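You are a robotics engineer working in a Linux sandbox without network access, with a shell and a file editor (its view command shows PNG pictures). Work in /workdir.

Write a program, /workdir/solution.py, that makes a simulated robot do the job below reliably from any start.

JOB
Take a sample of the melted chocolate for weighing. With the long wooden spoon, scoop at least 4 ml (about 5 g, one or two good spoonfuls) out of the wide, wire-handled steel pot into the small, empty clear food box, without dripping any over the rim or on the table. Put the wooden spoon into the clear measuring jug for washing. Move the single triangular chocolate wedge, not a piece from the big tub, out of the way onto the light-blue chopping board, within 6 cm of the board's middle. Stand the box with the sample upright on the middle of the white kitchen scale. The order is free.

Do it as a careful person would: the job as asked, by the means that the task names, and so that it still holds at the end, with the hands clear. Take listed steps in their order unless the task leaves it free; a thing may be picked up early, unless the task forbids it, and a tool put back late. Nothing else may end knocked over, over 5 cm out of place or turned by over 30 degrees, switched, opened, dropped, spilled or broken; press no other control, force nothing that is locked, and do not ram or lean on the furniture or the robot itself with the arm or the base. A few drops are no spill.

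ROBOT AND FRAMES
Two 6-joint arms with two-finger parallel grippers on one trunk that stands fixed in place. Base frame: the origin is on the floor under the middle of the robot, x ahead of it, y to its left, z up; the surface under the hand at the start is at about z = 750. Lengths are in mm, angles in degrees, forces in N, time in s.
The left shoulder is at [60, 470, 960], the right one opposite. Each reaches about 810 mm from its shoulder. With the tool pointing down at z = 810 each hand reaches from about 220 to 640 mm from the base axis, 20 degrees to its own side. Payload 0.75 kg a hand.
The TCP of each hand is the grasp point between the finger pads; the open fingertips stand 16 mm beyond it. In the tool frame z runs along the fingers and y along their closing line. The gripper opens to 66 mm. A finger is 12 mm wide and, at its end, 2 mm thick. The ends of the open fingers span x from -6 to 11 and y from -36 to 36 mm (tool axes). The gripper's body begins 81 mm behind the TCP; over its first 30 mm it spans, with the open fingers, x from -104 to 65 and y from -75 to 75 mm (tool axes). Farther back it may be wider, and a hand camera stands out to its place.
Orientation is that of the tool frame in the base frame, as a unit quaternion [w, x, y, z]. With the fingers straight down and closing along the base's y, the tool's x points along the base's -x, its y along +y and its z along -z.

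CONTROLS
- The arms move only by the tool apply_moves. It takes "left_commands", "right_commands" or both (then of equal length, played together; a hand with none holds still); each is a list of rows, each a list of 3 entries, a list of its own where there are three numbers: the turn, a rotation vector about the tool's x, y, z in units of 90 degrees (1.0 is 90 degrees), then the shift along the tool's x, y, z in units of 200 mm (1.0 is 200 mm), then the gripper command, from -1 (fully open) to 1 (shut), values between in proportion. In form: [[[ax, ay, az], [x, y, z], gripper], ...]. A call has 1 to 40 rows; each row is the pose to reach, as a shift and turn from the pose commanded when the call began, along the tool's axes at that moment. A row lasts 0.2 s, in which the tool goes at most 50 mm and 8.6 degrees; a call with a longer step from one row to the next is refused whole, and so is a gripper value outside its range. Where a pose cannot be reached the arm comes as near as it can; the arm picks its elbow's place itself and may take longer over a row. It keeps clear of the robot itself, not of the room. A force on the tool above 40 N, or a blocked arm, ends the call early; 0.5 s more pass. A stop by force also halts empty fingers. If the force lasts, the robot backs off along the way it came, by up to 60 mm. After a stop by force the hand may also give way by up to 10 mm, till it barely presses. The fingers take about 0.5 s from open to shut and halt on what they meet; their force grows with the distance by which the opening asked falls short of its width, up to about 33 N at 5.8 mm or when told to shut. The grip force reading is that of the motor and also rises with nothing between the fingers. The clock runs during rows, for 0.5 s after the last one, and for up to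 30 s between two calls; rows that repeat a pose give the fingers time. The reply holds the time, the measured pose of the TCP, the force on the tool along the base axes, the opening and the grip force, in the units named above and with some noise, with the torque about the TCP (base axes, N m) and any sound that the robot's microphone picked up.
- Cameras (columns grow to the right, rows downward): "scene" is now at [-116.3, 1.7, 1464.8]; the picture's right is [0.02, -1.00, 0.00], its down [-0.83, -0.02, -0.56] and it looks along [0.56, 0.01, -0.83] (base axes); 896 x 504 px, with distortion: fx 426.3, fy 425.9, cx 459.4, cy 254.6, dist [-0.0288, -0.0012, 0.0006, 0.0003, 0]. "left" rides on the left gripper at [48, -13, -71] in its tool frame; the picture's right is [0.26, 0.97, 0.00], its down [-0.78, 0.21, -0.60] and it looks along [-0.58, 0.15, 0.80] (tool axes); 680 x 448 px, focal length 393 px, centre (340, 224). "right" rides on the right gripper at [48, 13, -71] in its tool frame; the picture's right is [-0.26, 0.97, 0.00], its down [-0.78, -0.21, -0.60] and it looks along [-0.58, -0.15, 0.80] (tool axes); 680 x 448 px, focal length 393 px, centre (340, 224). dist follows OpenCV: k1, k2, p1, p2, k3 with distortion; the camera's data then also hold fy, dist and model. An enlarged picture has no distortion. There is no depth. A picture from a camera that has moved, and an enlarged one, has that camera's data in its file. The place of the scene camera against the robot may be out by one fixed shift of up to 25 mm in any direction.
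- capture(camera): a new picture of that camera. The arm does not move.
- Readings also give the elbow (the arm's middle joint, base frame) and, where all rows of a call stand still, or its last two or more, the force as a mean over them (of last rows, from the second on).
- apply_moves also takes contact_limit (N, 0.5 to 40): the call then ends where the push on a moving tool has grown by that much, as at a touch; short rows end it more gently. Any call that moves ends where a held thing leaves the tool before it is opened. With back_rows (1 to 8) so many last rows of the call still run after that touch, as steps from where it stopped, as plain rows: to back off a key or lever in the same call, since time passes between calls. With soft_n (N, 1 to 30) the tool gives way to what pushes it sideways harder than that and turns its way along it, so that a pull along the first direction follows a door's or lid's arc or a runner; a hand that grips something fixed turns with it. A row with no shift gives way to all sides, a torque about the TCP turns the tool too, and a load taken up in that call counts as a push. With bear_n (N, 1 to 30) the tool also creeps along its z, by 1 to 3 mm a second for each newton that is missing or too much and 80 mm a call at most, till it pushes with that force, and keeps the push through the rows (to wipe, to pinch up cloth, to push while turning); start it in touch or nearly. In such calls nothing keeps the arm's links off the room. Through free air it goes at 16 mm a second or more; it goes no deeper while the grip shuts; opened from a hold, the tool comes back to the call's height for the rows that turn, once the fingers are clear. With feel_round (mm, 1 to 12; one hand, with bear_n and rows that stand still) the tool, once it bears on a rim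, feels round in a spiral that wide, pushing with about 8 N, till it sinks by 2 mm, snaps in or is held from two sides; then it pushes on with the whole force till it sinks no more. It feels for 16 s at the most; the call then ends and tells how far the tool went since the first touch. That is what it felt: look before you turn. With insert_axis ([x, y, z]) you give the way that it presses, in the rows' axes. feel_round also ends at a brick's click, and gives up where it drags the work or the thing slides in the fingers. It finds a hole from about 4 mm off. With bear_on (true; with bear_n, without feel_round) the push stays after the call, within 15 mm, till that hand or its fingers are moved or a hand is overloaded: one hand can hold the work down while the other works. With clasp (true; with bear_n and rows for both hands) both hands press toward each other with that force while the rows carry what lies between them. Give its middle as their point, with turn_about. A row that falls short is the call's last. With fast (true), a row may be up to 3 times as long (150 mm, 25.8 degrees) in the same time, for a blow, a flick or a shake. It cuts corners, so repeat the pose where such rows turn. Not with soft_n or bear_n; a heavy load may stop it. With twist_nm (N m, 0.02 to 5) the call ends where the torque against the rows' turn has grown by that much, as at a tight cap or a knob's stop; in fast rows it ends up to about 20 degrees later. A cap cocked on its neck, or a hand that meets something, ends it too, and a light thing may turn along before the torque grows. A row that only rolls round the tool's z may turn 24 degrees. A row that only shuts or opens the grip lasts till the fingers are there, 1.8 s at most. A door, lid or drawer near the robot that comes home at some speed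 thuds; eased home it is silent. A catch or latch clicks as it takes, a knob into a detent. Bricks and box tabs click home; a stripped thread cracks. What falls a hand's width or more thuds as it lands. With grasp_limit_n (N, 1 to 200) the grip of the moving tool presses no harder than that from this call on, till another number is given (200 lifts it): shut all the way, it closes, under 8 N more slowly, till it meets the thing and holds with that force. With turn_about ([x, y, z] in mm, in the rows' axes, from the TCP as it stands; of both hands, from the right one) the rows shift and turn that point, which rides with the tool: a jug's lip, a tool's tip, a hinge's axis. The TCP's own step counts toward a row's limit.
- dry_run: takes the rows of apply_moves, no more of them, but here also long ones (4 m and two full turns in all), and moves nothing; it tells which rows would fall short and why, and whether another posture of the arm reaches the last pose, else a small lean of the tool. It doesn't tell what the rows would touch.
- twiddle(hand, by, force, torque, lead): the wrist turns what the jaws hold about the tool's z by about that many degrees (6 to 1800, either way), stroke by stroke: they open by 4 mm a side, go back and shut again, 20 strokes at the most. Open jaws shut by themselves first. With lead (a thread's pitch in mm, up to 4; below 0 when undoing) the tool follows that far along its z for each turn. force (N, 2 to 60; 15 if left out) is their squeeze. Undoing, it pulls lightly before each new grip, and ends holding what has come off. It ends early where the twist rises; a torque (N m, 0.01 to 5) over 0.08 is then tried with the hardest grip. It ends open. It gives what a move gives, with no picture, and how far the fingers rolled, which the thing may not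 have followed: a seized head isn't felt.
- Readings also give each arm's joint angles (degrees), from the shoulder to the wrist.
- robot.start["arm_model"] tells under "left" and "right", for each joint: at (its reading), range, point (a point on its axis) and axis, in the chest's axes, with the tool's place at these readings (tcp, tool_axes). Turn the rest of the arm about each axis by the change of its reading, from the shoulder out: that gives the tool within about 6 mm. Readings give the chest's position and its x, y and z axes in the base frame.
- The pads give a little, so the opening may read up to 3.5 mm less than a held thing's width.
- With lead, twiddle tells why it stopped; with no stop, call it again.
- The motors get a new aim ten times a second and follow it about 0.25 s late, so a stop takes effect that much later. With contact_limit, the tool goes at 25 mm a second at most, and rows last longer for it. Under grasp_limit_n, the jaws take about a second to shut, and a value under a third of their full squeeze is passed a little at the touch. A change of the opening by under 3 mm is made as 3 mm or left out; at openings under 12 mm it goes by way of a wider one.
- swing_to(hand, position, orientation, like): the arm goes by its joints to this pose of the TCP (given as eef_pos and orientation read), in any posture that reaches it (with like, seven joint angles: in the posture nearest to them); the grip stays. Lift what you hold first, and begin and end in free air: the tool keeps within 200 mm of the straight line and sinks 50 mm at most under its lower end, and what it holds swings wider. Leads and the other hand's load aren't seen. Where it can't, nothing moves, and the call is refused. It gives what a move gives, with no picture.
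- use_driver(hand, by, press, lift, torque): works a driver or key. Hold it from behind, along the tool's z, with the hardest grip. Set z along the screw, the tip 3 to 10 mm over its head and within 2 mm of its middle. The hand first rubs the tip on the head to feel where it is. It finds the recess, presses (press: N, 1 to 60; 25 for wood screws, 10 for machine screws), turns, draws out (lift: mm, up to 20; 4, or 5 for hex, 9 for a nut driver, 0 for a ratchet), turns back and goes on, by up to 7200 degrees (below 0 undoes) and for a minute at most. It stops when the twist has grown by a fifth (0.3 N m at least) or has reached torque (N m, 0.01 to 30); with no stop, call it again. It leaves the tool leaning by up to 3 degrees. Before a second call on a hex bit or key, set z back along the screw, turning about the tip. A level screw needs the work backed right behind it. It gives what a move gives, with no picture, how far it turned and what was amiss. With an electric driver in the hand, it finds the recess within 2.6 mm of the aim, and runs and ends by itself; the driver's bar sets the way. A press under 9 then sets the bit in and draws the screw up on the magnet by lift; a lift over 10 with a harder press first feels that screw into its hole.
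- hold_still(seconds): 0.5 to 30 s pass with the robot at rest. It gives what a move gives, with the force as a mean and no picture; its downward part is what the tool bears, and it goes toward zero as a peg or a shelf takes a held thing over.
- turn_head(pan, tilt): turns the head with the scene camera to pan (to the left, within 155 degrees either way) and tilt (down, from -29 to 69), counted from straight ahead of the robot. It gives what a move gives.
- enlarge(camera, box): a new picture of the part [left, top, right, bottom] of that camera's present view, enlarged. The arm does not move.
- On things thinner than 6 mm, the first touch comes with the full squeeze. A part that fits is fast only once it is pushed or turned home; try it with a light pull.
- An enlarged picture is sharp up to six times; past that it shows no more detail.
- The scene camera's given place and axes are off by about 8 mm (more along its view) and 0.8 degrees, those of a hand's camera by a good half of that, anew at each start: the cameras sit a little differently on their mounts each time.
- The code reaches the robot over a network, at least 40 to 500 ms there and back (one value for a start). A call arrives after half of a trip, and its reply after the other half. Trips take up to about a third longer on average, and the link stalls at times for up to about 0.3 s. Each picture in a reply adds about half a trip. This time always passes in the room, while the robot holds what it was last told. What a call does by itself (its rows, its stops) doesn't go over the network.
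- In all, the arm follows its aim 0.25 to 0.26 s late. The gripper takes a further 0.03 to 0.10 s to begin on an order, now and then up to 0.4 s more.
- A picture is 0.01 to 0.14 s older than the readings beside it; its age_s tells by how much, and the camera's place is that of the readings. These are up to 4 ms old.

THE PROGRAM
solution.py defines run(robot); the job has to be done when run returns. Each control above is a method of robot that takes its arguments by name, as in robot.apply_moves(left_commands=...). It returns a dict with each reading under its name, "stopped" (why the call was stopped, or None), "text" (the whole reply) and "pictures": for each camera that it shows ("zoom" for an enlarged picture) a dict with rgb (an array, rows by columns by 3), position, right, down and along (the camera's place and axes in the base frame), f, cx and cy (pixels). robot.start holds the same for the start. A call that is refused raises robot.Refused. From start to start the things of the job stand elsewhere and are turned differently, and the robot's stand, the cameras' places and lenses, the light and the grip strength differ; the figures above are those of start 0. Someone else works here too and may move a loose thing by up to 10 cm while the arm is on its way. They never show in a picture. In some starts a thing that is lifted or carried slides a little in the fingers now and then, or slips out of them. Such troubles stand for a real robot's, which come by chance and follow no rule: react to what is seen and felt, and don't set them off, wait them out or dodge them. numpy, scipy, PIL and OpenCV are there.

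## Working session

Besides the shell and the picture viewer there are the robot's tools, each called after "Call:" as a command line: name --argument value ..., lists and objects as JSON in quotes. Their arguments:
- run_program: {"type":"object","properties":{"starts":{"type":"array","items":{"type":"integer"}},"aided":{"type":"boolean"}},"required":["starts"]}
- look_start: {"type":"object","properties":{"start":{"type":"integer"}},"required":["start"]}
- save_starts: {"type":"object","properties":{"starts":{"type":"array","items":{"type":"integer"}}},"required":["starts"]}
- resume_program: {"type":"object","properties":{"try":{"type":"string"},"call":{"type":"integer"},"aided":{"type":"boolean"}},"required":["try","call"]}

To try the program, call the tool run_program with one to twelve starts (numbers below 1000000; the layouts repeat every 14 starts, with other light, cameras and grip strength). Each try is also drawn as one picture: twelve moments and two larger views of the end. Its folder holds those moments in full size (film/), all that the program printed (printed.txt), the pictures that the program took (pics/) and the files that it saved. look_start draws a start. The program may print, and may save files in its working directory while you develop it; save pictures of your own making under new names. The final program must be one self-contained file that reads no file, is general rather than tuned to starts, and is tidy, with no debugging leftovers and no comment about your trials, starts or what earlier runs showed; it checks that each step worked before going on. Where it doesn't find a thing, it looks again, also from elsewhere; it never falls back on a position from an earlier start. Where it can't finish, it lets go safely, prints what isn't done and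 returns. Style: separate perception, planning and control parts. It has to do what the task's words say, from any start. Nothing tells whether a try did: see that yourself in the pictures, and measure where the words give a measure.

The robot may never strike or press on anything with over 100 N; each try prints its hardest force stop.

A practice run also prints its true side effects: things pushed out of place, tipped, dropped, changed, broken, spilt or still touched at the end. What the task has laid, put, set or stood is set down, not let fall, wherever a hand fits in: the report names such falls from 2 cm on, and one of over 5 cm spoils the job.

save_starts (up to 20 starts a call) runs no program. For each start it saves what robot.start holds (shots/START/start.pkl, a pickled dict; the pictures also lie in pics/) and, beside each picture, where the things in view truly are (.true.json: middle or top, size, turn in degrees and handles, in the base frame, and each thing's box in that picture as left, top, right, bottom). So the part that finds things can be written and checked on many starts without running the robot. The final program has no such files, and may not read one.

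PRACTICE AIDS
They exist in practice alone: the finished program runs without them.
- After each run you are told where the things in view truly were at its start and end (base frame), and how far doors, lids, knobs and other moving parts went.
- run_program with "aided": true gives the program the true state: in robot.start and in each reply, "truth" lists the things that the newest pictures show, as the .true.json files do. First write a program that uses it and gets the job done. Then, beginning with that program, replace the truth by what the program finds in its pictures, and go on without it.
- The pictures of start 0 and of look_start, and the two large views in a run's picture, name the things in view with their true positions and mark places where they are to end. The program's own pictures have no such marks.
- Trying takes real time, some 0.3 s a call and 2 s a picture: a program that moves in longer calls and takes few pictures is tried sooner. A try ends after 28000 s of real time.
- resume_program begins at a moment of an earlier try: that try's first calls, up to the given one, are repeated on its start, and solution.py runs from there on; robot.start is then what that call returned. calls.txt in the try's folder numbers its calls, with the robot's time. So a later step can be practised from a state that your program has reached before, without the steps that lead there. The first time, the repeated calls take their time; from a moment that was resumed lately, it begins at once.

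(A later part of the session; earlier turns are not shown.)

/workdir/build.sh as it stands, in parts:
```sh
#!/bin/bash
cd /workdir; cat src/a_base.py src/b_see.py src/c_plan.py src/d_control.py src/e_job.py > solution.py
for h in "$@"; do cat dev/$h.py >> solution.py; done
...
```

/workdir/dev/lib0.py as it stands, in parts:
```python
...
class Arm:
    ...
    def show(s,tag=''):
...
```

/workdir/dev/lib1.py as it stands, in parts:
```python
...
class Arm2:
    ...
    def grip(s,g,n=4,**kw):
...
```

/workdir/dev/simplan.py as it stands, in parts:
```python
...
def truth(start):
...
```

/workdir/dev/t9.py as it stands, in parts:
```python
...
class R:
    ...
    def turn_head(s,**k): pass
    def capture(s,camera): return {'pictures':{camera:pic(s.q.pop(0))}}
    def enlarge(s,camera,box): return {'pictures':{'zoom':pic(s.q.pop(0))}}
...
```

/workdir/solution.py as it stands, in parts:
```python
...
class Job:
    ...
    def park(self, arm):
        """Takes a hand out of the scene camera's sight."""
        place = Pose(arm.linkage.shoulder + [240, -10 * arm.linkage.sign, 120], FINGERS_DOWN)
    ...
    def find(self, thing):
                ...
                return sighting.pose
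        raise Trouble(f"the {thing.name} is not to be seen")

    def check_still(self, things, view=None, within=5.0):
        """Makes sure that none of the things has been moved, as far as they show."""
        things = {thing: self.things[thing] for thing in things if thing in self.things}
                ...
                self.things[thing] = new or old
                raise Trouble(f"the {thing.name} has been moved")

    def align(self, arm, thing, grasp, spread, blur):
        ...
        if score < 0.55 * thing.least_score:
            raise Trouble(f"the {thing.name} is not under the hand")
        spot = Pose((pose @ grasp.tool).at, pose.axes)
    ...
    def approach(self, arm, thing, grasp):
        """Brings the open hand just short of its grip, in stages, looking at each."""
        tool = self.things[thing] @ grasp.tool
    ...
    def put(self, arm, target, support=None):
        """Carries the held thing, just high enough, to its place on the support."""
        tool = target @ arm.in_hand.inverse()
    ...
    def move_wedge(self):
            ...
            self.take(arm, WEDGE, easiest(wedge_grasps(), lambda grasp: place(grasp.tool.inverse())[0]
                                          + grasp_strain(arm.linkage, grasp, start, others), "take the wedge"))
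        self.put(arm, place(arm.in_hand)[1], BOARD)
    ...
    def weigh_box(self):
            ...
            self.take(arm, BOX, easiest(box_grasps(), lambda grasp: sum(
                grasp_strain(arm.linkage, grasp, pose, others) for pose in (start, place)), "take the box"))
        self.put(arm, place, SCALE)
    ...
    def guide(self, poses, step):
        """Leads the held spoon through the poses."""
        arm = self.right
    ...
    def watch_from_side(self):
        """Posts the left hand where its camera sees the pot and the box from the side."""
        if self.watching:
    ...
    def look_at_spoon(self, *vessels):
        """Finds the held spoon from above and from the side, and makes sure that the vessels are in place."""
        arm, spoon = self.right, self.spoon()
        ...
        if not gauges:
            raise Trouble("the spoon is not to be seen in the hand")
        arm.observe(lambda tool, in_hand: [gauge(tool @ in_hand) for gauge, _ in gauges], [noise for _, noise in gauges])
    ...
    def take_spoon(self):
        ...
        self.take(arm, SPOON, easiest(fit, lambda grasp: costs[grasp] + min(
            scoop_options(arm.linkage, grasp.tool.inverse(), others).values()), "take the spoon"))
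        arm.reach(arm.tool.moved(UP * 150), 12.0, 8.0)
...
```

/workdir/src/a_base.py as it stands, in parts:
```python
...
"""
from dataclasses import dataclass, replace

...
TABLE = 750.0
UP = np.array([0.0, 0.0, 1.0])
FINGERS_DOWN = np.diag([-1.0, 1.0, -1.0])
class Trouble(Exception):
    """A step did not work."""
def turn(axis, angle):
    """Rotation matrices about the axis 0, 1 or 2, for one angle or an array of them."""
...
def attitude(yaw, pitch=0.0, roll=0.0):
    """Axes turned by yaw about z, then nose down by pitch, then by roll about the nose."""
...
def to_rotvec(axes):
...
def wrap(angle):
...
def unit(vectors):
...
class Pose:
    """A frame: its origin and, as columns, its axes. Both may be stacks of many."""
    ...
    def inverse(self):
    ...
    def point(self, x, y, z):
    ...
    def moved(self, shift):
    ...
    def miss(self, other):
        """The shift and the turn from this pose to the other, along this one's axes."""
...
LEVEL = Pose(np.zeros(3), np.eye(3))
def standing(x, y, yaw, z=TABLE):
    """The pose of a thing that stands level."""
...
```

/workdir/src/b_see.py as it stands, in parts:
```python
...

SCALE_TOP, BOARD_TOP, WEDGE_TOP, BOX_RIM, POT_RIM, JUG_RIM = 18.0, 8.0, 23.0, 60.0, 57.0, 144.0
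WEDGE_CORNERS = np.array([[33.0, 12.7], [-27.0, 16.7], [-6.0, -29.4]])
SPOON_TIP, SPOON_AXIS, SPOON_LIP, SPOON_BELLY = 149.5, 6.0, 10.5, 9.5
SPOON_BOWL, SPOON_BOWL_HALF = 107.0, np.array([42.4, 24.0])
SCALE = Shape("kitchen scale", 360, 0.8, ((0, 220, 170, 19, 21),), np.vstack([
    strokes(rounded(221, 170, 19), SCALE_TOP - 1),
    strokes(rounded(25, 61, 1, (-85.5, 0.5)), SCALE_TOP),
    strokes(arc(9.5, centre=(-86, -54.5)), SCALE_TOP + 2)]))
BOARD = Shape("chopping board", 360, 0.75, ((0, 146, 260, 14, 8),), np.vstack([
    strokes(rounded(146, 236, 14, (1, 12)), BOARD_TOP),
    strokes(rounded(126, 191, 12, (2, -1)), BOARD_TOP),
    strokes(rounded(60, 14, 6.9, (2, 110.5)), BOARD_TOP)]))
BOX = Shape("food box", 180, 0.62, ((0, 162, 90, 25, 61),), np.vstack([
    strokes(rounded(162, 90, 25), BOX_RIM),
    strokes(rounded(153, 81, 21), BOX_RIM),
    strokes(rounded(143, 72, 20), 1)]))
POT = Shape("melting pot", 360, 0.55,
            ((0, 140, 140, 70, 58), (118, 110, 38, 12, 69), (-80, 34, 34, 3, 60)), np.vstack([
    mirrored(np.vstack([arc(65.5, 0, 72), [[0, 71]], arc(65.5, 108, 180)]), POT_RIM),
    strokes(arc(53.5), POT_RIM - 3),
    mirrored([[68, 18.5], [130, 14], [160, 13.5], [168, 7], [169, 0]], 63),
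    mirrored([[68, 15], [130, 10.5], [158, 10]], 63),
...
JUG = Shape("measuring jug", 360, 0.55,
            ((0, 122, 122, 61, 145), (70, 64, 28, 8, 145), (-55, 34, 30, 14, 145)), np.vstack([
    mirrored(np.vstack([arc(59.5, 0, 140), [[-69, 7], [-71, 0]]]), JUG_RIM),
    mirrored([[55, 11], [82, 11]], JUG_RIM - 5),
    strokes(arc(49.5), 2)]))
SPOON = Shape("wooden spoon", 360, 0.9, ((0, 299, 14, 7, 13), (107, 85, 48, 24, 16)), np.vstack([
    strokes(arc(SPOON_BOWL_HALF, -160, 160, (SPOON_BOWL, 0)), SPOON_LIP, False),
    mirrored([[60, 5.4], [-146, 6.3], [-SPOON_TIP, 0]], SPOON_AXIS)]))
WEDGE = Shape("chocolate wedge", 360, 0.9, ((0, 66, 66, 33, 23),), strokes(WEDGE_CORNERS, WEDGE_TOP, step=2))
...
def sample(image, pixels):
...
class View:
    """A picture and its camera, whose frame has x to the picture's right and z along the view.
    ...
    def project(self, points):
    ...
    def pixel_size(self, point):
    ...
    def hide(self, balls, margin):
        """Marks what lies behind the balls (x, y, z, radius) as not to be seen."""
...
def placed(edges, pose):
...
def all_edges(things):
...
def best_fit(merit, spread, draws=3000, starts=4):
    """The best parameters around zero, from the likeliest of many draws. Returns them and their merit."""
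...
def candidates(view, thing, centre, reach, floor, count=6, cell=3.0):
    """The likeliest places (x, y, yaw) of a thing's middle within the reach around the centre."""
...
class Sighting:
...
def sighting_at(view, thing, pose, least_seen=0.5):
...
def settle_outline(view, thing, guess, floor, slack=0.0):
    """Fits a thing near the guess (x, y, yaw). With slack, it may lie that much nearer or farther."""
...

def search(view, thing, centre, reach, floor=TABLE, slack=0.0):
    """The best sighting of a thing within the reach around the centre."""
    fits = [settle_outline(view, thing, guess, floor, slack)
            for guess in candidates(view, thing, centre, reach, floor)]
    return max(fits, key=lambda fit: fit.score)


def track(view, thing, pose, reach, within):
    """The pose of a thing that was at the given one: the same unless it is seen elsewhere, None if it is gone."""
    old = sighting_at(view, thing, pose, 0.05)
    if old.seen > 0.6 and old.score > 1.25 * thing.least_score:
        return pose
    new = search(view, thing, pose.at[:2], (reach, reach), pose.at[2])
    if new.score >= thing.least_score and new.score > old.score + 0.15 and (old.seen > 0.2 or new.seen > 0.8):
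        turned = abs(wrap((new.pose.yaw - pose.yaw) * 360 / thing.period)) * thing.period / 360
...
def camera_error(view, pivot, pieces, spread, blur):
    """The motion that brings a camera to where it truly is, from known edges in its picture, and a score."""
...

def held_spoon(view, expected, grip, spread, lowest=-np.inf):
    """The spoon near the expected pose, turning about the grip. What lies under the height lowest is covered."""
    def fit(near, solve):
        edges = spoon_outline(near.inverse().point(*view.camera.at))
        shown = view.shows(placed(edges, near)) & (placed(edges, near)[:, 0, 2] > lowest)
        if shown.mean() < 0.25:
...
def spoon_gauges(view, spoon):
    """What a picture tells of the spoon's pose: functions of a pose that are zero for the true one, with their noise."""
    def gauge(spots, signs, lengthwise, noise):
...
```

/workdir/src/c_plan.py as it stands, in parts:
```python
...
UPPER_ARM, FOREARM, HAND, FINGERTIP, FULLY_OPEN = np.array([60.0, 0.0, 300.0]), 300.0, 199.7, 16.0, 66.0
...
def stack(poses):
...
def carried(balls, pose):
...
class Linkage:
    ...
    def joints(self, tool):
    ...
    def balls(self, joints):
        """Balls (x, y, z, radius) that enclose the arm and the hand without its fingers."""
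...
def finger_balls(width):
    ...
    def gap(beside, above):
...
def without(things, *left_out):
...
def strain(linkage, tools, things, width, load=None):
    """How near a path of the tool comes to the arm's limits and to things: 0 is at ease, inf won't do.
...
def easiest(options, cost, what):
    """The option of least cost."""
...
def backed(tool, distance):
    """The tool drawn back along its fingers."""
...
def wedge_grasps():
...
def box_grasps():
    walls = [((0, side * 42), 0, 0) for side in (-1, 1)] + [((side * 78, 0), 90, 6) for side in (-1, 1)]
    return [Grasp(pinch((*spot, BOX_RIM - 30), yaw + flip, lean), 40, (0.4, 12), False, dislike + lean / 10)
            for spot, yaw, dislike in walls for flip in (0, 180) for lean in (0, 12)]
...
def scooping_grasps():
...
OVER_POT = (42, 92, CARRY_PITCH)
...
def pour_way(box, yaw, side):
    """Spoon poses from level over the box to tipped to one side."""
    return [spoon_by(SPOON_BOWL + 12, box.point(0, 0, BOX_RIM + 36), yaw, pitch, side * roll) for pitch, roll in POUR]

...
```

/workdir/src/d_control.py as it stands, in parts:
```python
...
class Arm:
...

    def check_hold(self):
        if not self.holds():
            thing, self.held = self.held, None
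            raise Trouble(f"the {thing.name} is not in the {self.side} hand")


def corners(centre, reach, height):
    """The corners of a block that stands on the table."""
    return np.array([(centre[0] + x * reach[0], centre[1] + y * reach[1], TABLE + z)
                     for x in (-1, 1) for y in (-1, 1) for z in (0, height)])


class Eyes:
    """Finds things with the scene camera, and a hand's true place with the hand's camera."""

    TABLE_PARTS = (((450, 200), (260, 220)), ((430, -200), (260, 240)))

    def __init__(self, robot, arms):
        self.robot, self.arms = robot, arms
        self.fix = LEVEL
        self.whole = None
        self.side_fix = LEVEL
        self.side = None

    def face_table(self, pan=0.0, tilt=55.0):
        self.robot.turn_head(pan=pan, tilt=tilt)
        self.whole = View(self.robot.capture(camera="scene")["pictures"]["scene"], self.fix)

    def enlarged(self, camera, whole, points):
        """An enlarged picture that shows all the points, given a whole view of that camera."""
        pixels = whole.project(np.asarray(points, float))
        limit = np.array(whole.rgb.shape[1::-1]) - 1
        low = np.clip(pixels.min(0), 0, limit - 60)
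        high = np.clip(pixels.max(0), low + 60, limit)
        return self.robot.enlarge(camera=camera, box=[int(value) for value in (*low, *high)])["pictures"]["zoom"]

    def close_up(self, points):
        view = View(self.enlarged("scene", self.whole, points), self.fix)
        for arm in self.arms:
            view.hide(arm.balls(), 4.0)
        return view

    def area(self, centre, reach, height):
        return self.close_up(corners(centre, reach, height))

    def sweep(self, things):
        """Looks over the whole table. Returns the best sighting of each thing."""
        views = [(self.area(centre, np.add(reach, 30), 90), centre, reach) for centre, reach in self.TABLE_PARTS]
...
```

View /tmp/m.png

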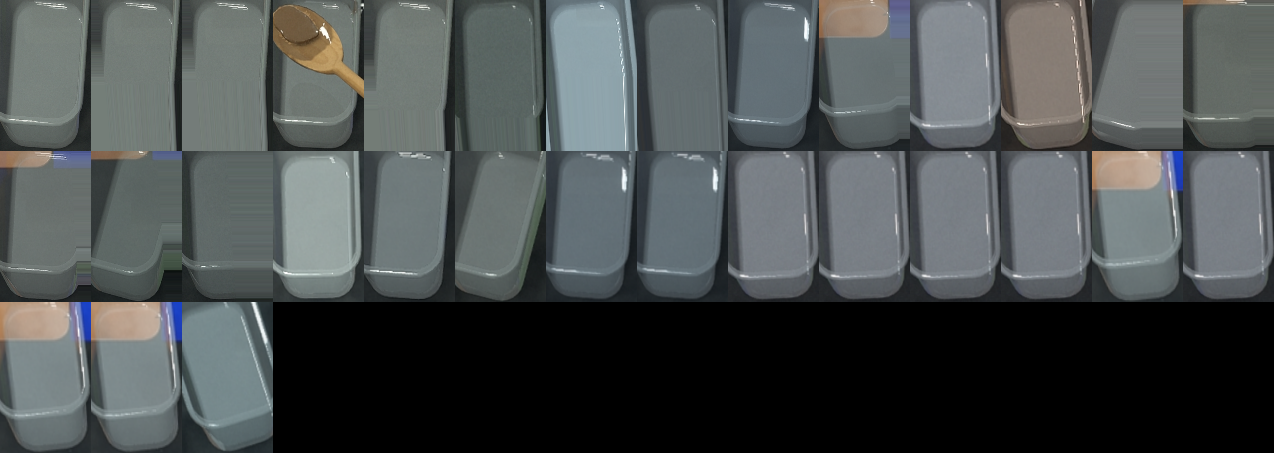

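```bash
cd /workdir; cp -r src /tmp/src_v1; python3 - <<'E'
import re
def sub(path, old, new, count=1):
    s=open(path).read(); assert old in s, (path, old); open(path,'w').write(s.replace(old,new,count))
sub('src/a_base.py','from dataclasses import dataclass, replace','from dataclasses import dataclass')
B='src/b_see.py'
sub(B,'''def search(view, thing, centre, reach, floor=TABLE, slack=0.0):
    """The best sighting of a thing within the reach around the centre."""
    fits = [settle_outline(view, thing, guess, floor, slack)
            for guess in candidates(view, thing, centre, reach, floor)]
    return max(fits, key=lambda fit: fit.score)


def track(view, thing, pose, reach, within):
    """The pose of a thing that was at the given one: the same unless it is seen elsewhere, None if it is gone."""
    old = sighting_at(view, thing, pose, 0.05)
    if old.seen > 0.6 and old.score > 1.25 * thing.least_score:
        return pose
    new = search(view, thing, pose.at[:2], (reach, reach), pose.at[2])
''','''def floor_under(point, things):
    """The height of what lies under a point: the scale, the board or the table."""
    for support, top in ((SCALE, SCALE_TOP), (BOARD, BOARD_TOP)):
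        if support in things:
            local = things[support].inverse().point(point[0], point[1], TABLE)
            if np.all(np.abs(local[:2]) < np.array(support.solids[0][1:3]) / 2):
                return TABLE + top
    return TABLE


def search(view, thing, centre, reach, things, slack=0.0):
    """The best sighting of a thing within the reach around the centre; a small one may stand on one of the things."""
    supports, rough = (things, TABLE + SCALE_TOP / 2) if thing in (WEDGE, BOX) else ({}, TABLE)
    fits = []
    for x, y, yaw in candidates(view, thing, centre[:2], reach, rough):
        floor = floor_under((x, y), supports)
        x, y = (x, y) + (view.camera.at[:2] - (x, y)) * (floor - rough) / (view.camera.at[2] - rough)
        fits.append(settle_outline(view, thing, (x, y, yaw), floor, slack))
    return max(fits, key=lambda fit: fit.score)


def track(view, thing, things, within):
    """The pose of one of the things: as it was unless it is seen elsewhere, None if it is gone."""
    pose = things[thing]
    old = sighting_at(view, thing, pose, 0.05)
    if old.seen > 0.6 and old.score > 1.25 * thing.least_score:
        return pose
    new = search(view, thing, pose.at, (STRAY, STRAY), things)
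''')
sub(B,'''SCALE_TOP, BOARD_TOP,''','''STRAY = 115.0  # how far a thing is first looked for around its last place
SCALE_TOP, BOARD_TOP,''')
sub(B,'''def held_spoon(view, expected, grip, spread, lowest=-np.inf):
    """The spoon near the expected pose, turning about the grip. What lies under the height lowest is covered."""''','''def held_spoon(view, expected, grip, spread):
    """The spoon near the expected pose, turning about the grip."""''')
sub(B,''' & (placed(edges, near)[:, 0, 2] > lowest)''','')
s=open(B).read().rstrip('\n')+'''


def leaning_spoon_score(view, jug, bearing):
    """How clearly the spoon's handle rises from the jug's floor over its rim, near the bearing."""
    def merit(batch, narrowing):
        around = turn(2, bearing + batch[:, 0])
        tip = jug.at + (around @ (np.tanh(batch[:, 1:4]) * [20, 25, 2] + [-22, 0, 6])[..., None])[..., 0]
        axis = unit(jug.at + around[..., 0] * (52 + batch[:, 4:]) + JUG_RIM * UP - tip)
        line = tip[:, None] + np.arange(130, 2 * SPOON_TIP - 5, 6)[:, None] * axis[:, None]
        across = SPOON_AXIS * unit(np.cross(axis, view.camera.at - tip))[:, None]
        pieces = np.concatenate([np.stack([side[:, :-1], side[:, 1:]], 2) for side in (line - across, line + across)], 1)
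        return view.support(pieces, 4.0 * max(narrowing, 0.15) / view.pixel_size(jug.at)).mean(-1)

    return best_fit(merit, (60, 1, 1, 1, 4))[1]


def puddle_area(view, box):
    """The area in square mm of the largest patch on the box's floor that is darker and browner than the rest."""
    x, y = np.meshgrid(np.arange(-70, 70.5), np.arange(-36, 36.5))
    pixels = view.project(box.place(np.dstack([x, y, np.full(x.shape, 3.0)])))
    red, green, blue = np.moveaxis(sample(cv2.GaussianBlur(view.rgb, (0, 0), 1.0), pixels) + 1, -1, 0)
    brown = np.log(red / blue)
    wet = (green < 0.9 * np.percentile(green, 60)) & (brown > np.percentile(brown, 30) + 0.17)
    wet = (wet & (sample(view.clear, pixels) > 0.5)).astype(np.uint8)
    for operation, size in ((cv2.MORPH_OPEN, 5), (cv2.MORPH_CLOSE, 11)):
        wet = cv2.morphologyEx(wet, operation, cv2.getStructuringElement(cv2.MORPH_ELLIPSE, (size, size)))
    outlines, _ = cv2.findContours(wet, cv2.RETR_EXTERNAL, cv2.CHAIN_APPROX_SIMPLE)
    return max((cv2.contourArea(outline) for outline in outlines), default=0.0)
'''
open(B,'w').write(s)
open(B,'a').write('\n\n')

C='src/c_plan.py'
sub(C,'''    return [spoon_by(SPOON_BOWL + 12, box.point(0, 0, BOX_RIM + 36), yaw, pitch, side * roll) for pitch, roll in POUR]''',
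'''    over = box.at + attitude(yaw) @ [0, 11 * side, BOX_RIM + 36]
    return [spoon_by(SPOON_BOWL + 12, over, yaw, pitch, side * roll) for pitch, roll in POUR]''')
s=open(C).read().rstrip('\n')+'''


def outlook(linkage, side, place, target, things):
    """The easiest tool pose from which a hand's camera looks at the target."""
    return easiest([camera_aimed(side, place, target, roll) for roll in range(-180, 180, 15)],
                   lambda tool: strain(linkage, [tool], things, FULLY_OPEN) + tool.axes[2, 2], "look from there")


'''
open(C,'w').write(s)

D='src/d_control.py'
s=open(D).read()
a=s.index('def corners(centre'); s=s[:a]+'''def corners(centre, reach, height):
    """The corners of a block that stands on the table."""
    return np.array([(centre[0] + x * reach[0], centre[1] + y * reach[1], TABLE + z)
                     for x in (-1, 1) for y in (-1, 1) for z in (0, height)])


class Eyes:
    """Takes the pictures, and puts their cameras into the scene camera's frame."""

    def __init__(self, robot, arms):
        self.robot, self.arms = robot, arms
        self.fix = self.side_fix = LEVEL
        self.whole = self.side = None

    def face_table(self):
        self.robot.turn_head(pan=0.0, tilt=55.0)
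        self.whole = View(self.robot.capture(camera="scene")["pictures"]["scene"], self.fix)

    def level_camera(self, parts):
        """Takes the error out of the scene camera's height, by how large the scale looks."""
        for centre, reach in parts:
            sighting = search(self.area(centre, np.add(reach, 30)), SCALE, centre, reach, {}, slack=12.0)
            if sighting.score >= SCALE.least_score:
                lift = UP * (TABLE - sighting.pose.at[2])
                self.fix = self.fix.moved(lift)
                self.whole.camera = self.whole.camera.moved(lift)
                return

    def enlarged(self, camera, whole, points):
        """An enlarged picture that shows all the points, given a whole view of that camera."""
        pixels = whole.project(np.asarray(points, float))
        limit = np.array(whole.rgb.shape[1::-1]) - 1
        low = np.clip(pixels.min(0), 0, limit - 60)
        high = np.clip(pixels.max(0), low + 60, limit)
        return self.robot.enlarge(camera=camera, box=[int(value) for value in (*low, *high)])["pictures"]["zoom"]

    def close_up(self, points):
        view = View(self.enlarged("scene", self.whole, points), self.fix)
        for arm in self.arms:
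            view.hide(arm.balls(), 4.0)
        return view

    def area(self, centre, reach, height=90.0):
        return self.close_up(corners(centre, reach, height))

    def from_hand(self, arm):
        view = View(self.robot.capture(camera=arm.side)["pictures"][arm.side], arm.tool @ arm.reading.inverse())
        view.hide(carried(finger_balls(arm.width), arm.tool), 1.0)
        return view

    def from_hand_among(self, arm, things, spread=(14, 14, 6), blur=14.0):
        """A picture of a hand's camera, whose place is corrected by the things in it, and that correction."""
        view = self.from_hand(arm)
        error = camera_error(view, arm.tool.at, all_edges(things), (*spread, 3, 3, 3), blur)[0] if things else LEVEL
        view.camera = error @ view.camera
        return view, error

    def set_up_side(self, things, nearest):
        """Finds out where the left hand's camera looks from, by the things and most exactly by one of them."""
        arm = self.arms[0]
        self.side, error = self.from_hand_among(arm, things)
        self.side_fix = error @ arm.tool @ arm.reading.inverse()
        pieces = placed(nearest.edges, things[nearest])
        view = self.from_side(pieces.reshape(-1, 3))
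        error, score = camera_error(view, things[nearest].at, pieces, (2, 2, 2, 0.2, 0.2, 0.2), 14.0)
        self.side_fix = error @ self.side_fix
        if score < 0.7 * nearest.least_score:
            raise Trouble(f"the {nearest.name} is not to be seen from the side")

    def from_side(self, points):
        view = View(self.enlarged("left", self.side, points), self.side_fix)
        view.hide(carried(finger_balls(self.arms[0].width), self.side_fix @ self.arms[0].reading), 0.0)
        view.hide(self.arms[1].balls(), 0.0)
        return view


'''
open(D,'w').write(s)
sub(D,'''    def check_hold(self):
        if not self.holds():
            thing, self.held = self.held, None
            raise Trouble(f"the {thing.name} is not in the {self.side} hand")''','''    def check_hold(self):
        if not self.holds():
            raise Trouble(f"the {self.held.name} is not in the {self.side} hand")''')
sub(C,"40, (0.4, 12), False","40, (1.1, 12), False")
E
cat > src/e_job.py <<'E'
# ----------------------------------------------------------------------------------------------
# The job
# ----------------------------------------------------------------------------------------------

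TABLE_PARTS = (((450, 200), (260, 220)), ((430, -200), (260, 240)))
SIDE_POST = np.array([215.0, 275.0, 965.0])
VESSELS = (POT, BOX, JUG)
PAN_MIDDLE = 18.0
ENOUGH_PUDDLE = 1750.0  # square mm; melted chocolate lies about 3.5 mm deep


class Scene:
    """Keeps track of where the things stand."""

    def __init__(self, robot):
        self.left, self.right = self.arms = Arm(robot, "left"), Arm(robot, "right")
        self.eyes = Eyes(robot, self.arms)
        self.things = {}
        self.last_seen = {}
        self.side_post = None

    def note(self, thing, pose):
        self.things[thing] = pose
        self.last_seen[thing] = pose.at

    def park(self, arm):
        """Takes a hand out of the scene camera's sight."""
        place = Pose(arm.linkage.shoulder + [240, -10 * arm.linkage.sign, 120], FINGERS_DOWN)
        if arm.tool.gap(place)[0] > 40:
            arm.travel(place, self.things)

    def is_watching(self):
        return self.side_post is not None and max(self.left.reading.gap(self.side_post)) < 1.0

    def watch_from_side(self):
        """Posts the left hand where its camera sees the pot and the box from the side."""
        if not self.is_watching():
            arm, target = self.left, (self.place(POT).at + self.place(BOX).at) / 2 + 105 * UP
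            arm.set_opening(FULLY_OPEN)
            arm.travel(outlook(arm.linkage, arm.side, SIDE_POST, target, self.things), self.things)
            self.check_still([POT, BOX])
            self.eyes.set_up_side(without(self.things, WEDGE), POT)
            self.side_post = arm.reading

    def table_views(self):
        return [(self.eyes.area(centre, np.add(reach, 30)), centre, reach) for centre, reach in TABLE_PARTS]

    def spot(self, thing, views):
        """Notes the thing's place if one of the views (each with the middle and reach to search) shows it."""
        best = max((search(view, thing, centre, reach, self.things) for view, centre, reach in views),
                   key=lambda sighting: sighting.score)
        if best.score >= thing.least_score:
            self.note(thing, best.pose)
        return best.score >= thing.least_score

    def survey(self):
        """Looks over the whole table."""
        for arm in self.arms:
            if not arm.held and not (arm is self.left and self.is_watching()):
                self.park(arm)
        if not self.things:
            self.eyes.face_table()
            self.eyes.level_camera(TABLE_PARTS)
        views = self.table_views()
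        for thing in (SCALE, BOARD, BOX, POT, JUG, SPOON, WEDGE):
            if thing not in (self.left.held, self.right.held):
                self.spot(thing, views)

    def outlooks(self, thing):
        """Views in which to look for a thing: near its last place, over the table, and from above with each hand."""
        if thing in self.last_seen:
            centre = self.last_seen[thing]
            yield [(self.eyes.area(centre, [STRAY + 0.7 * thing.radius] * 2), centre, (STRAY, STRAY))]
        for arm in self.arms:
            if not arm.held:
                self.park(arm)
        yield self.table_views()
        for arm, (centre, reach) in zip(self.arms, TABLE_PARTS):
            if not arm.held:
                target = np.array([*centre, TABLE])
                place = target + [-60, -110 * arm.linkage.sign, 380]
                arm.set_opening(FULLY_OPEN)
                arm.travel(outlook(arm.linkage, arm.side, place, target, self.things), self.things)
                view, _ = self.eyes.from_hand_among(arm, without(self.things, thing))
                self.park(arm)
                yield [(view, centre, reach)]

    def find(self, thing):
        if not any(self.spot(thing, views) for views in self.outlooks(thing)):
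            raise Trouble(f"the {thing.name} is not to be seen")
        return self.things[thing]

    def place(self, thing):
        return self.things.get(thing) or self.find(thing)

    def check_still(self, things, view=None, within=5.0):
        """Makes sure that none of the things has been moved, as far as they show."""
        things = [thing for thing in things if thing in self.things]
        view = view or self.eyes.close_up(
            np.vstack([corners(self.things[thing].at, [90 + 0.6 * thing.radius] * 2, 80) for thing in things]))
        for arm in self.arms:
            if arm.held:
                view.hide(carried(arm.load, arm.tool), 8.0)
        for thing in things:
            old, new = self.things[thing], track(view, thing, self.things, within)
            if new is not old and (new is not None or within < 10):
                self.note(thing, new or old)
                raise Trouble(f"the {thing.name} has been moved")

    def align(self, arm, thing, grasp, spread, blur):
        """Finds the hand's true place against the thing, with the hand's camera, and returns its view."""
        view, error = self.eyes.from_hand_among(arm, self.things, spread, blur)
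        pose = self.things[thing]
        rest, score = camera_error(view, pose.at, placed(thing.edges, pose), (2, 2, 1, 0.2, 0.2, 1), 8.0)
        view.camera, error = rest @ view.camera, rest @ error
        if score < 0.55 * thing.least_score:
            raise Trouble(f"the {thing.name} is not under the hand")
        spot = Pose((pose @ grasp.tool).at, pose.axes)
        from_tool = (error @ arm.tool).inverse() @ spot
        arm.observe(lambda tool, _: spot.miss(tool @ from_tool), (1.2, 1.2, 6, 1.2, 1.2, 1.2))
        return view


class Handler:
    """Takes things up and sets them down with one arm."""

    def __init__(self, scene, arm):
        self.scene, self.arm, self.things = scene, arm, scene.things
        self.taken_from = None

    def approach(self, thing, grasp):
        """Brings the open hand just short of its grip, in stages, looking at each."""
        arm, scene, tool = self.arm, self.scene, self.things[thing] @ grasp.tool
        near = [other for other, pose in self.things.items()
                if other is thing or other in VESSELS and np.linalg.norm(pose.at - tool.at) < 280]
        distances = (165, 85) if thing is SPOON else (95,)
        arm.set_opening(FULLY_OPEN)
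        arm.travel(backed(tool, distances[0]).moved(20 * tool.axes[:, 0]), self.things)
        for distance in distances:
            first = distance == distances[0]
            if not first:
                arm.set_opening(grasp.opening)
                arm.reach(backed(tool, distance), 12.0, 8.0)
            scene.check_still(near)
            view = scene.align(arm, thing, grasp, (14, 14, 4) if first else (6, 6, 3), 14.0)
            if thing is SPOON:
                scene.check_still([JUG], view, 20.0)
        arm.reach(backed(tool, 48), 10.0, 5.0)
        scene.align(arm, thing, grasp, (5, 5, 3), 10.0)
        arm.set_opening(grasp.opening)

    def take(self, thing, grasp):
        self.approach(thing, grasp)
        arm, tool = self.arm, self.things[thing] @ grasp.tool
        arm.reach(backed(tool, 30), 8.0, 2.5)
        if grasp.grounded:
            arm.reach(backed(tool, 7 + abs(tool.axes[2, 1]) * grasp.opening / 2), 6.0, 5.0)
            arm.set_opening(24)
            arm.touch_down(25)
            arm.observe(lambda hand, _: hand.at[2] - tool.at[2] - 1.5, [1.0])
            arm.ease_off()
        else:
            arm.reach(tool, 6.0, 4.0)
        arm.set_opening(0)
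        arm.held, arm.grasp = thing, grasp
        arm.belief.take_hold(grasp.tool.moved(UP * (arm.tool.at[2] - tool.at[2])).inverse())
        self.taken_from = self.things.pop(thing)
        arm.check_hold()

    def set_down(self, target):
        arm, tool = self.arm, target @ self.arm.in_hand.inverse()
        arm.reach(tool.moved(UP * 12), 8.0, 3.0)
        arm.check_hold()
        arm.reach(tool.moved(-UP), 4.0, 8.0)
        self.scene.note(arm.held, target)
        arm.held = None
        arm.set_opening(arm.grasp.opening)
        arm.reach(backed(arm.tool, 70), 12.0, 10.0)

    def put(self, target, support=None):
        """Carries the held thing, just high enough, to its place on the support."""
        arm, height = self.arm, max(self.taken_from.at[2], target.at[2]) + 22
        arm.reach(arm.tool.moved(UP * max(0.0, height - (arm.tool @ arm.in_hand).at[2])), 8.0, 8.0)
        arm.check_hold()
        over = target.moved(UP * (height - target.at[2]))
        arm.travel(over @ arm.in_hand.inverse(), without(self.things, support, SCALE))
        arm.check_hold()
        if support:
            self.scene.check_still([support])
        self.set_down(target)

    def get_clear(self):
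        """After a trouble: notes a lost thing, and draws the hand or the spoon back from what is near."""
        arm = self.arm
        if arm.held:
            arm.wait(0.6)
        if arm.held and not arm.holds():
            self.scene.last_seen[arm.held] = (arm.tool @ arm.in_hand).at
            arm.held = None
        if arm.held is SPOON:
            tip = (arm.tool @ arm.in_hand).point(SPOON_TIP, 0, 0)
            in_jug = JUG in self.things and np.linalg.norm((tip - self.things[JUG].at)[:2]) < 90
            rise = TABLE + (JUG_RIM if in_jug else BOX_RIM) + 15 - tip[2]
            if rise > 0:
                arm.reach(arm.tool.moved(UP * rise), 10.0, 15.0)
        elif not arm.held and arm.tool.at[2] < 880:
            arm.set_opening(max(arm.opening, arm.grasp.opening if arm.grasp else 0))
            arm.reach(backed(arm.tool, 70), 10.0, 15.0)

    def put_back(self):
        if self.arm.held:
            self.put(self.taken_from)

    def let_go(self):
        """Sets the held thing down where it is."""
        if self.arm.held:
            pose = self.arm.tool @ self.arm.in_hand
            self.set_down(standing(*pose.at[:2], pose.yaw, floor_under(pose.at, self.things)))


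class Porter(Handler):
    """The left arm's work: the wedge and the box."""

    def wedge_is_placed(self):
        if self.arm.held:
            return False
        self.scene.park(self.arm)
        board, wedge = self.scene.find(BOARD), self.scene.find(WEDGE)
        return wedge.at[2] == TABLE + BOARD_TOP and np.linalg.norm((wedge.at - board.at)[:2]) < 42

    def move_wedge(self):
        arm, board = self.arm, self.scene.place(BOARD).at
        start = self.taken_from if arm.held else self.things[WEDGE]
        others = without(self.things, WEDGE, SCALE, BOARD)
        spot = board + 12 * unit((arm.linkage.shoulder - board) * [1, 1, 0])
        places = [standing(*spot[:2], yaw, TABLE + BOARD_TOP) for yaw in range(0, 360, 15)]

        def place_cost(place, tool):
            return (strain(arm.linkage, [place @ tool, backed(place @ tool, 70)], others, FULLY_OPEN)
                    + abs(wrap(place.yaw - start.yaw)) / 45)

        if not arm.held:
            self.take(WEDGE, easiest(wedge_grasps(), lambda grasp: grasp_strain(arm.linkage, grasp, start, others)
                                     + min(place_cost(place, grasp.tool) for place in places), "take the wedge"))
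        self.put(easiest(places, lambda place: place_cost(place, arm.in_hand.inverse()), "the board"), BOARD)

    def box_is_placed(self):
        if self.arm.held:
            return False
        self.scene.park(self.arm)
        scale, box = self.scene.find(SCALE), self.scene.find(BOX)
        return np.linalg.norm(box.at - scale.point(PAN_MIDDLE, 0, SCALE_TOP)) < 16

    def weigh_box(self):
        arm, scale = self.arm, self.things[SCALE]
        start = self.taken_from if arm.held else self.things[BOX]
        place = scale @ standing(PAN_MIDDLE, 0, 180 * round(wrap(start.yaw - scale.yaw) / 180), SCALE_TOP)
        others = without(self.things, BOX, SCALE)
        if not arm.held:
            self.take(BOX, easiest(box_grasps(), lambda grasp: sum(
                grasp_strain(arm.linkage, grasp, pose, others) for pose in (start, place)), "take the box"))
        self.put(place, SCALE)


class Sampler(Handler):
    """The right arm's work: the spoon."""

    def __init__(self, scene, arm):
        super().__init__(scene, arm)
        self.loaded = False
        self.puddle = 0.0
        self.lean_bearing = None

    def spoon(self):
        return self.arm.tool @ self.arm.in_hand

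    def guide(self, poses, step):
        """Leads the held spoon through the poses."""
        way = sum((level_way(first, last, step) for first, last in zip([self.spoon()] + poses, poses)), [])
        self.arm.follow([pose @ self.arm.in_hand.inverse() for pose in way])
        self.arm.check_hold()

    def look_at_spoon(self, *vessels):
        """Finds the held spoon from above and from the side, and makes sure that the vessels are in place."""
        arm, eyes, spoon = self.arm, self.scene.eyes, self.spoon()
        ends = spoon.place([[SPOON_TIP, 0, 0], [-SPOON_TIP, 0, 0]])
        points = np.vstack([ends + margin for margin in np.vstack([np.eye(3), -np.eye(3)]) * 40])
        around = [corners(self.things[vessel].at, [vessel.solids[0][1] / 2 + 25] * 2, 60) for vessel in vessels]
        views = [eyes.close_up(np.vstack([points, *around])), eyes.from_side(points)]
        for spread in ((6, 6, 6, 4, 4, 3), (14, 12, 12, 8, 18, 5)):
            sightings = [held_spoon(view, spoon, arm.tool.at, spread) for view in views]
            if all(seen.score > 0.8 or seen.seen < 0.4 for seen in sightings):
                break
        gauges = sum((spoon_gauges(view, seen.pose) for view, seen in zip(views, sightings) if seen.score > 0.7), [])
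        if not gauges:
            raise Trouble("the spoon is not to be seen in the hand")
        arm.observe(lambda tool, in_hand: [gauge(tool @ in_hand) for gauge, _ in gauges], [noise for _, noise in gauges])
        self.scene.check_still(vessels, views[0])

    def take_spoon(self):
        arm, fit = self.arm, []
        self.loaded, self.lean_bearing = False, None
        for _ in range(3):
            self.scene.park(arm)
            spoon, others = self.scene.find(SPOON), without(self.things, SPOON)
            costs = {grasp: grasp_strain(arm.linkage, grasp, spoon, others) for grasp in scooping_grasps()}
            fit = [grasp for grasp in sorted(costs, key=costs.get)[:8] if costs[grasp] < 30]
            if fit:
                break
            grasp, place = spoon_shift(arm.linkage, spoon, others)
            self.take(SPOON, grasp)
            arm.reach(arm.tool.moved(UP * 10), 4.0, 8.0)
            self.set_down(place)
        self.take(SPOON, easiest(fit, lambda grasp: costs[grasp] + min(
            scoop_options(arm.linkage, grasp.tool.inverse(), others).values()), "take the spoon"))
        arm.reach(arm.tool.moved(UP * 150), 12.0, 8.0)
        arm.renew_aim()
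        arm.check_hold()

    def go_over_pot(self):
        """Brings the spoon level over the pot and returns the yaw for scooping."""
        costs = scoop_options(self.arm.linkage, self.arm.in_hand, self.things)
        yaw = easiest(costs, costs.get, "the pot")
        above = tip_way(self.things[POT], yaw, [ABOVE_POT])[0]
        self.guide([above.moved(UP * max(0.0, self.spoon().at[2] - above.at[2] - 20))], 18.0)
        return yaw

    def scoop(self):
        pot, yaw = self.things[POT], self.go_over_pot()
        self.look_at_spoon(POT, JUG)
        self.guide(tip_way(pot, yaw, DIP[:2]), 12.0)
        self.look_at_spoon(POT)
        self.guide(tip_way(pot, yaw, DIP[1:]), 7.0)
        if self.spoon().point(SPOON_TIP, 0, SPOON_AXIS)[2] > TABLE + DIP[-1][1] + 2.5:
            self.guide(tip_way(pot, yaw, DIP[-1:]), 7.0)
        self.guide(tip_way(pot, yaw, SCOOP), 5.0)
        self.look_at_spoon(POT)
        self.guide(tip_way(pot, yaw, SCOOP[-1:]), 5.0)
        self.arm.wait(4.0)
        self.guide(tip_way(pot, yaw, [OVER_POT]), 6.0)
        self.loaded = True

    def pour(self):
        self.look_at_spoon(POT, BOX)
        arm, box = self.arm, self.things[BOX]
        bearing = arm.linkage.bearing(box.at)
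        yaw, side = easiest([(bearing + turned, side) for turned in range(-40, 41, 10) for side in (-1, 1)],
                            lambda way: spoon_strain(arm.linkage, arm.in_hand, pour_way(box, *way), self.things, BOX)
                            + abs(way[0] - bearing) / 10, "the box")
        way = pour_way(box, yaw, side)
        self.guide(way[:1], 12.0)
        self.look_at_spoon(BOX)
        self.loaded = False
        self.guide(way, 8.0)
        arm.wait(5.0)
        self.guide(way[-2::-1], 8.0)
        self.look_at_spoon(BOX, POT)

    def has_sample(self):
        return self.puddle >= ENOUGH_PUDDLE

    def add_spoonful(self):
        for vessel in VESSELS:
            self.scene.place(vessel)
        self.scene.watch_from_side()
        if not self.arm.held:
            self.take_spoon()
            self.scene.watch_from_side()
        if not self.loaded:
            self.scoop()
        self.pour()
        self.go_over_pot()
        box = self.things[BOX]
        self.puddle = puddle_area(self.scene.eyes.area(box.at, (100, 100), BOX_RIM), box)

    def spoon_is_in_jug(self):
        if self.arm.held or self.lean_bearing is None:
            return False
        self.scene.park(self.arm)
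        jug = self.things[JUG]
        view = self.scene.eyes.close_up(np.vstack([corners(jug.at, (70, 70), 0), corners(jug.at, (140, 140), 270)[1::2]]))
        return leaning_spoon_score(view, jug, self.lean_bearing) > 0.75

    def spoon_to_jug(self):
        arm = self.arm
        if not arm.held:
            self.take_spoon()
        self.scene.place(JUG)
        self.scene.watch_from_side()
        self.scene.check_still([JUG])
        jug, start = self.things[JUG], self.spoon()

        def way(yaw):
            into = tip_way(jug, yaw, INTO_JUG)
            high = start.moved(UP * (into[0].at[2] - start.at[2]))
            return [high] + level_way(high, into[0], 40.0) + into

        yaw = easiest(np.arange(-180, 180, 10.0), lambda yaw: abs(wrap(yaw - start.yaw)) / 100
                      + spoon_strain(arm.linkage, arm.in_hand, way(yaw), self.things, JUG), "the jug")
        poses = way(yaw)
        self.guide(poses[:-4], 18.0)
        self.look_at_spoon(JUG)
        self.guide(poses[-4:-2], 12.0)
        self.look_at_spoon(JUG)
        self.lean_bearing = yaw + 180
        self.guide(poses[-3:], 9.0)
        arm.held = None
        arm.set_opening(36)
        arm.reach(backed(arm.tool, 60), 10.0, 10.0)
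        arm.reach(arm.tool.moved(UP * 60), 15.0, 10.0)


class Job:
    """Runs the steps, each until it is seen to be done."""

    def __init__(self, robot):
        self.troubles = (Trouble, robot.Refused)
        self.scene = Scene(robot)
        self.porter, self.sampler = Porter(self.scene, self.scene.left), Sampler(self.scene, self.scene.right)

    def attempt(self, action):
        """The action's result, or False after a trouble, from which it recovers."""
        try:
            return action()
        except self.troubles as trouble:
            print(f"Trouble: {trouble}")
            self.recover()
            return False

    def recover(self):
        for action in (self.porter.get_clear, self.sampler.get_clear, self.scene.survey):
            try:
                action()
            except self.troubles as trouble:
                print(f"Trouble: {trouble}")

    def achieve(self, is_done, act, tries):
        def step(last):
            if is_done():
                return True
            if not last:
                act()
            return False

        return any(self.attempt(lambda: step(count == tries)) for count in range(tries + 1))

    def free_hand(self, handler):
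        for action in (handler.put_back, handler.let_go, lambda: self.scene.park(handler.arm)):
            self.attempt(action)

    def run(self):
        """Returns what is not done."""
        porter, sampler = self.porter, self.sampler
        self.attempt(self.scene.survey)
        for thing in (SCALE, BOARD, *VESSELS):
            self.attempt(lambda: self.scene.place(thing))
        self.achieve(porter.wedge_is_placed, porter.move_wedge, 5)
        self.free_hand(porter)
        done = {"4 ml of chocolate in the box": self.achieve(sampler.has_sample, sampler.add_spoonful, 8),
                "the spoon in the jug": self.achieve(sampler.spoon_is_in_jug, sampler.spoon_to_jug, 5)}
        self.free_hand(sampler)
        for goal, is_done, act in (("the wedge on the board", porter.wedge_is_placed, porter.move_wedge),
                                   ("the box on the scale", porter.box_is_placed, porter.weigh_box)):
            done[goal] = self.achieve(is_done, act, 5)
            self.free_hand(porter)
        return [goal for goal in done if not done[goal]]


def run(robot):
    undone = Job(robot).run()
    print("Not done: " + ", ".join(undone) if undone else "The job is done.")
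E
cat > dev/hook.py <<'E'

# ==== development hook ====
import sys, pickle as _pk, time as _tm, traceback as _tb
np.set_printoptions(precision=1, suppress=True, linewidth=220)
class _Log:
    def __init__(s, robot): s._r = robot; s.start = robot.start; s.Refused = robot.Refused; s.truth = {}; s.t = 0; s.n = 0; s.pics = []; s._note(robot.start)
    def _note(s, r):
        for t in r.get('truth', []) or []: s.truth[t['name'] + ('' if 'centre' in t else '_top')] = t
        if 'time_s' in r: s.t = r['time_s']
        s.pics = (s.pics + list((r.get('pictures') or {}).values()))[-2:]
        for l in r.get('text', '').split('\n'):
            if 'sound' in l or 'heard' in l or 'short' in l: _say('   >>', l[:200], log=s)
    def __getattr__(s, k):
        f = getattr(s._r, k)
        def g(**kw):
            r = f(**kw); s.n += 1; s._note(r); _REC.append((k, kw, _slim(r)))
            sd = 'left' if 'left_commands' in kw or kw.get('hand') == 'left' else 'right'
            if 'time_s' in r: open('log.txt', 'a').write(f"{s.n} {s.t} {k} {sd} rows {len(kw.get(sd + '_commands', []))} {({a: b for a, b in kw.items() if 'commands' not in a and a not in ('position', 'orientation', 'like', 'hand')})} p {r[sd + '_eef_pos']} F {r[sd + '_force']} w {r[sd + '_gripper_width']} {r[sd + '_finger_force']} {r['stopped'] or ''} | {' '.join(l for l in r['text'].splitlines() if not l.startswith(('left', 'right', 'chest', 'head', 'time', 'truth')))[:260]}\n")
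            return r
        return g
_L = None; _REC = []; _J = []; _S = []
def _slim(r): return dict(r, pictures={c: {a: b for a, b in p.items() if a != 'rgb'} for c, p in (r.get('pictures') or {}).items()})
def _wrap(cls, name, after, before=None):
    f = getattr(cls, name)
    def g(s, *a, **k):
        b = before(s, *a, **k) if before else None
        r = f(s, *a, **k); after(s, b if before else r, *a, **k); return r
    setattr(cls, name, g)
def _wrapf(name, after):
    f = globals()[name]
    def g(*a, **k):
        r = f(*a, **k); after(r, *a, **k); return r
    globals()[name] = g
def _say(*a, log=None): l = log or _L; print(f'[{l.n} {l.t:.0f}s]', *a, file=open('say.txt', 'a'))
def _tr(name): t = _L.truth.get(name, {}); return (t.get('centre'), t.get('yaw'), t.get('tilt')) if t else ''
_wrap(Job, '__init__', lambda s, r, *a: _J.append(s))
_wrapf('camera_error', lambda r, *a, **k: _S.append(round(r[1], 2)))
_wrapf('held_spoon', lambda r, *a, **k: _S.append(round(r.score, 2)))
_wrapf('puddle_area', lambda r, *a: _say('PUDDLE', r))
_wrapf('leaning_spoon_score', lambda r, *a: _say('LEANING', round(r, 2)))
_wrap(Scene, 'align', lambda s, r, arm, thing, *a: _say('align', arm.side, thing.name, _S[-2:], 'tool-read', arm.tool.at - arm.reading.at, to_rotvec(arm.tool.axes @ arm.reading.axes.T)))
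_wrap(Scene, 'find', lambda s, r, th, *a, **k: _say('find', th.name, r.at, round(r.yaw), _tr(th.name)))
_wrap(Eyes, 'set_up_side', lambda s, r, *a, **k: _say('side', _S[-2:]))
_wrap(Arm, 'touch_down', lambda s, r, *a: _say('touch', s.side, s.reading.at, 'tool', s.tool.at))
_wrap(Handler, 'take', lambda s, r, th, *a, **k: _say('took', th.name, 'w', s.arm.width, 'q', s.arm.joints.round(), 'tool in thing', s.arm.in_hand.inverse().at, 'z', s.arm.in_hand.inverse().axes[:, 2].round(2).tolist(), _tr(th.name)))
def _true_pot():
    t = _L.truth['melting pot']; return t['centre'] + turn(2, t['yaw']) @ [0, 37, 0]
def _look(s, b, vessel, *a, **k):
    exp, n = b; now = s.spoon(); tip = lambda p: p.point(SPOON_TIP, 0, 6); rel = attitude(now.yaw).T @ (tip(now) - s.things[vessel].at)
    extra = ''
    if 'wooden spoon' in _L.truth:
        t = _L.truth['wooden spoon']; off = (s.things[POT].at - _true_pot()) * [1, 1, 0]
        extra = f"err {now.point(0, 0, 8) - off - t['centre']} true tilt {t['tilt']}"
    _say('look', vessel.name[-3:], _S[n:], 'surprise', tip(now) - tip(exp), 'tip', rel, f'pitch {now.pitch:.1f} tilt {np.degrees(np.arccos(now.axes[2, 2])):.0f}', extra, 'hold', s.arm.belief.state[9:].round())
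_wrap(Sampler, 'look_at_spoon', _look, lambda s, *a: (s.spoon(), len(_S)))
_wrap(Handler, 'set_down', lambda s, b, t: _say('set down', t.at, 'was', b), lambda s, t: _tr(s.arm.held.name))
_rec = Job.recover
def _recover(s): _say('TROUBLE', repr(sys.exc_info()[1]), [f.name for f in _tb.extract_tb(sys.exc_info()[2]) if f.name not in ('g', '<lambda>', 'attempt', 'step')], {k[-5:]: _tr(k) for k in ('wooden spoon', 'chocolate wedge', 'food box', 'measuring jug', 'melting pot')}); _rec(s)
Job.recover = _recover
_run = run
def run(robot):
    global _L
    _L = _Log(robot); t0 = _tm.time()
    try: _run(_L)
    except Exception: _tb.print_exc()
    try:
        sc = _J[0].scene; sc.table_views(); sc.eyes.area(sc.things[SCALE].at, (125, 100), 60)
    finally:
        _pk.dump((_slim(robot.start), _REC), open('calls.pkl', 'wb'))
        _say('end', f'{_tm.time() - t0:.0f}s real')
E
./build.sh hook; cat dev/simplan.py
```

```text
"""kinematic dry run of the planning on all layouts with a perfect robot and perfect sight"""
import sys,time,glob,pickle
exec(open('/workdir/solution.py').read().split('# ==== dev')[0]); np.set_printoptions(precision=1,suppress=True,linewidth=200)
ns={}; exec(open('/workdir/dev/ps.py').read().split("def true_pose")[1].split('def draw')[0].join(['def true_pose','']),globals())
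import json
def quat(R): x,y,z,w=Rotation.from_matrix(R).as_quat(); return [w,x,y,z]
class Bot:
    class Refused(Exception): pass
    def __init__(s):
        s.p={'left':Pose(np.array([261.7,125.7,1081.4]),FINGERS_DOWN),'right':Pose(np.array([276.,-88.9,1081]),FINGERS_DOWN)}; s.w={'left':66,'right':66}; s.start=s.rep(); s.t=0; s.hold=10; s.trace=[]
    def rep(s):
        r={'stopped':None,'text':''}
        for k in s.p: r[k+'_eef_pos']=s.p[k].at; r[k+'_orientation']=quat(s.p[k].axes); r[k+'_gripper_width']=s.w[k]
        return r
    def apply_moves(s,**kw):
        for k in s.p:
            if k+'_commands' in kw:
                rows=kw[k+'_commands']; s.t+=0.2*len(rows)+0.7; p0=s.p[k]
                for r in rows: s.p[k]=p0@Pose(np.array(r[1])*200,from_rotvec(np.array(r[0])*90)); s.trace.append((k,s.p[k]))
                s.w[k]=max((1-rows[-1][2])*33,s.hold)
        return s.rep()
    def swing_to(s,**k): return s.rep()
JOINT_LAG[:]=0
def truth(start):
    for f in (f'/workdir/shots/{start}/pics/000_scene.true.json',): return json.load(open(f))['things']
def dry(start,edit=None):
    T=truth(start); b=Bot(); j=Job(b); j.things={sh:true_pose(T,sh) for sh in(SCALE,BOARD,BOX,POT,JUG,SPOON,WEDGE)}
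    if edit: edit(j.things)
    j.find=lambda t:j.things[t]; j.check_still=lambda *a,**k:None; j.align=lambda *a:(None,1); j.look_at_spoon=lambda *a,**k:None; j.eyes.set_up_side=lambda *a:None
    Arm.touch_down=lambda s,f:s.follow([j.things[SPOON]@G[0].tool]); Arm.ease_off=lambda s:None; Arm.observe=lambda *a:None; G=[None]; tk=j.take; out=[]
    def take(arm,th,g):
        G[0]=g; b.hold={WEDGE:48,SPOON:11,BOX:3}[th]; tk(arm,th,g); z=g.tool.axes[:,2]; out.append(f"{th.name[-5:]}[{g.tool.at[0]:.0f},{g.tool.at[1]:.0f} z{z[0]:.2f},{z[1]:.2f} q{arm.joints[3:].round()}]")
    j.take=take; j.park(j.left); j.park(j.right); t0=time.time()
    for f in (j.move_wedge,lambda:j.park(j.left),j.watch_from_side,j.take_spoon,j.scoop,j.pour,j.scoop,j.pour,j.spoon_to_jug,lambda:j.park(j.right),lambda:j.park(j.left),j.weigh_box,lambda:j.park(j.left)):
        n=len(b.trace)
        try: f()
        except Trouble as e: out.append(f'FAIL {f.__name__} {e}'); break
        if len(b.trace)>n and f.__name__!='<lambda>':
            k=b.trace[n][0]; q=Linkage(k).joints(stack([p for _,p in b.trace[n:]])); out.append(f'{f.__name__[:6]}:{q[:,4].min():.0f}-{q[:,4].max():.0f}')
    print(start,f'{b.t:.0f}s cpu {time.time()-t0:.0f}s',*out)
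if __name__=='__main__':
    for s in range(14): dry(s)
```

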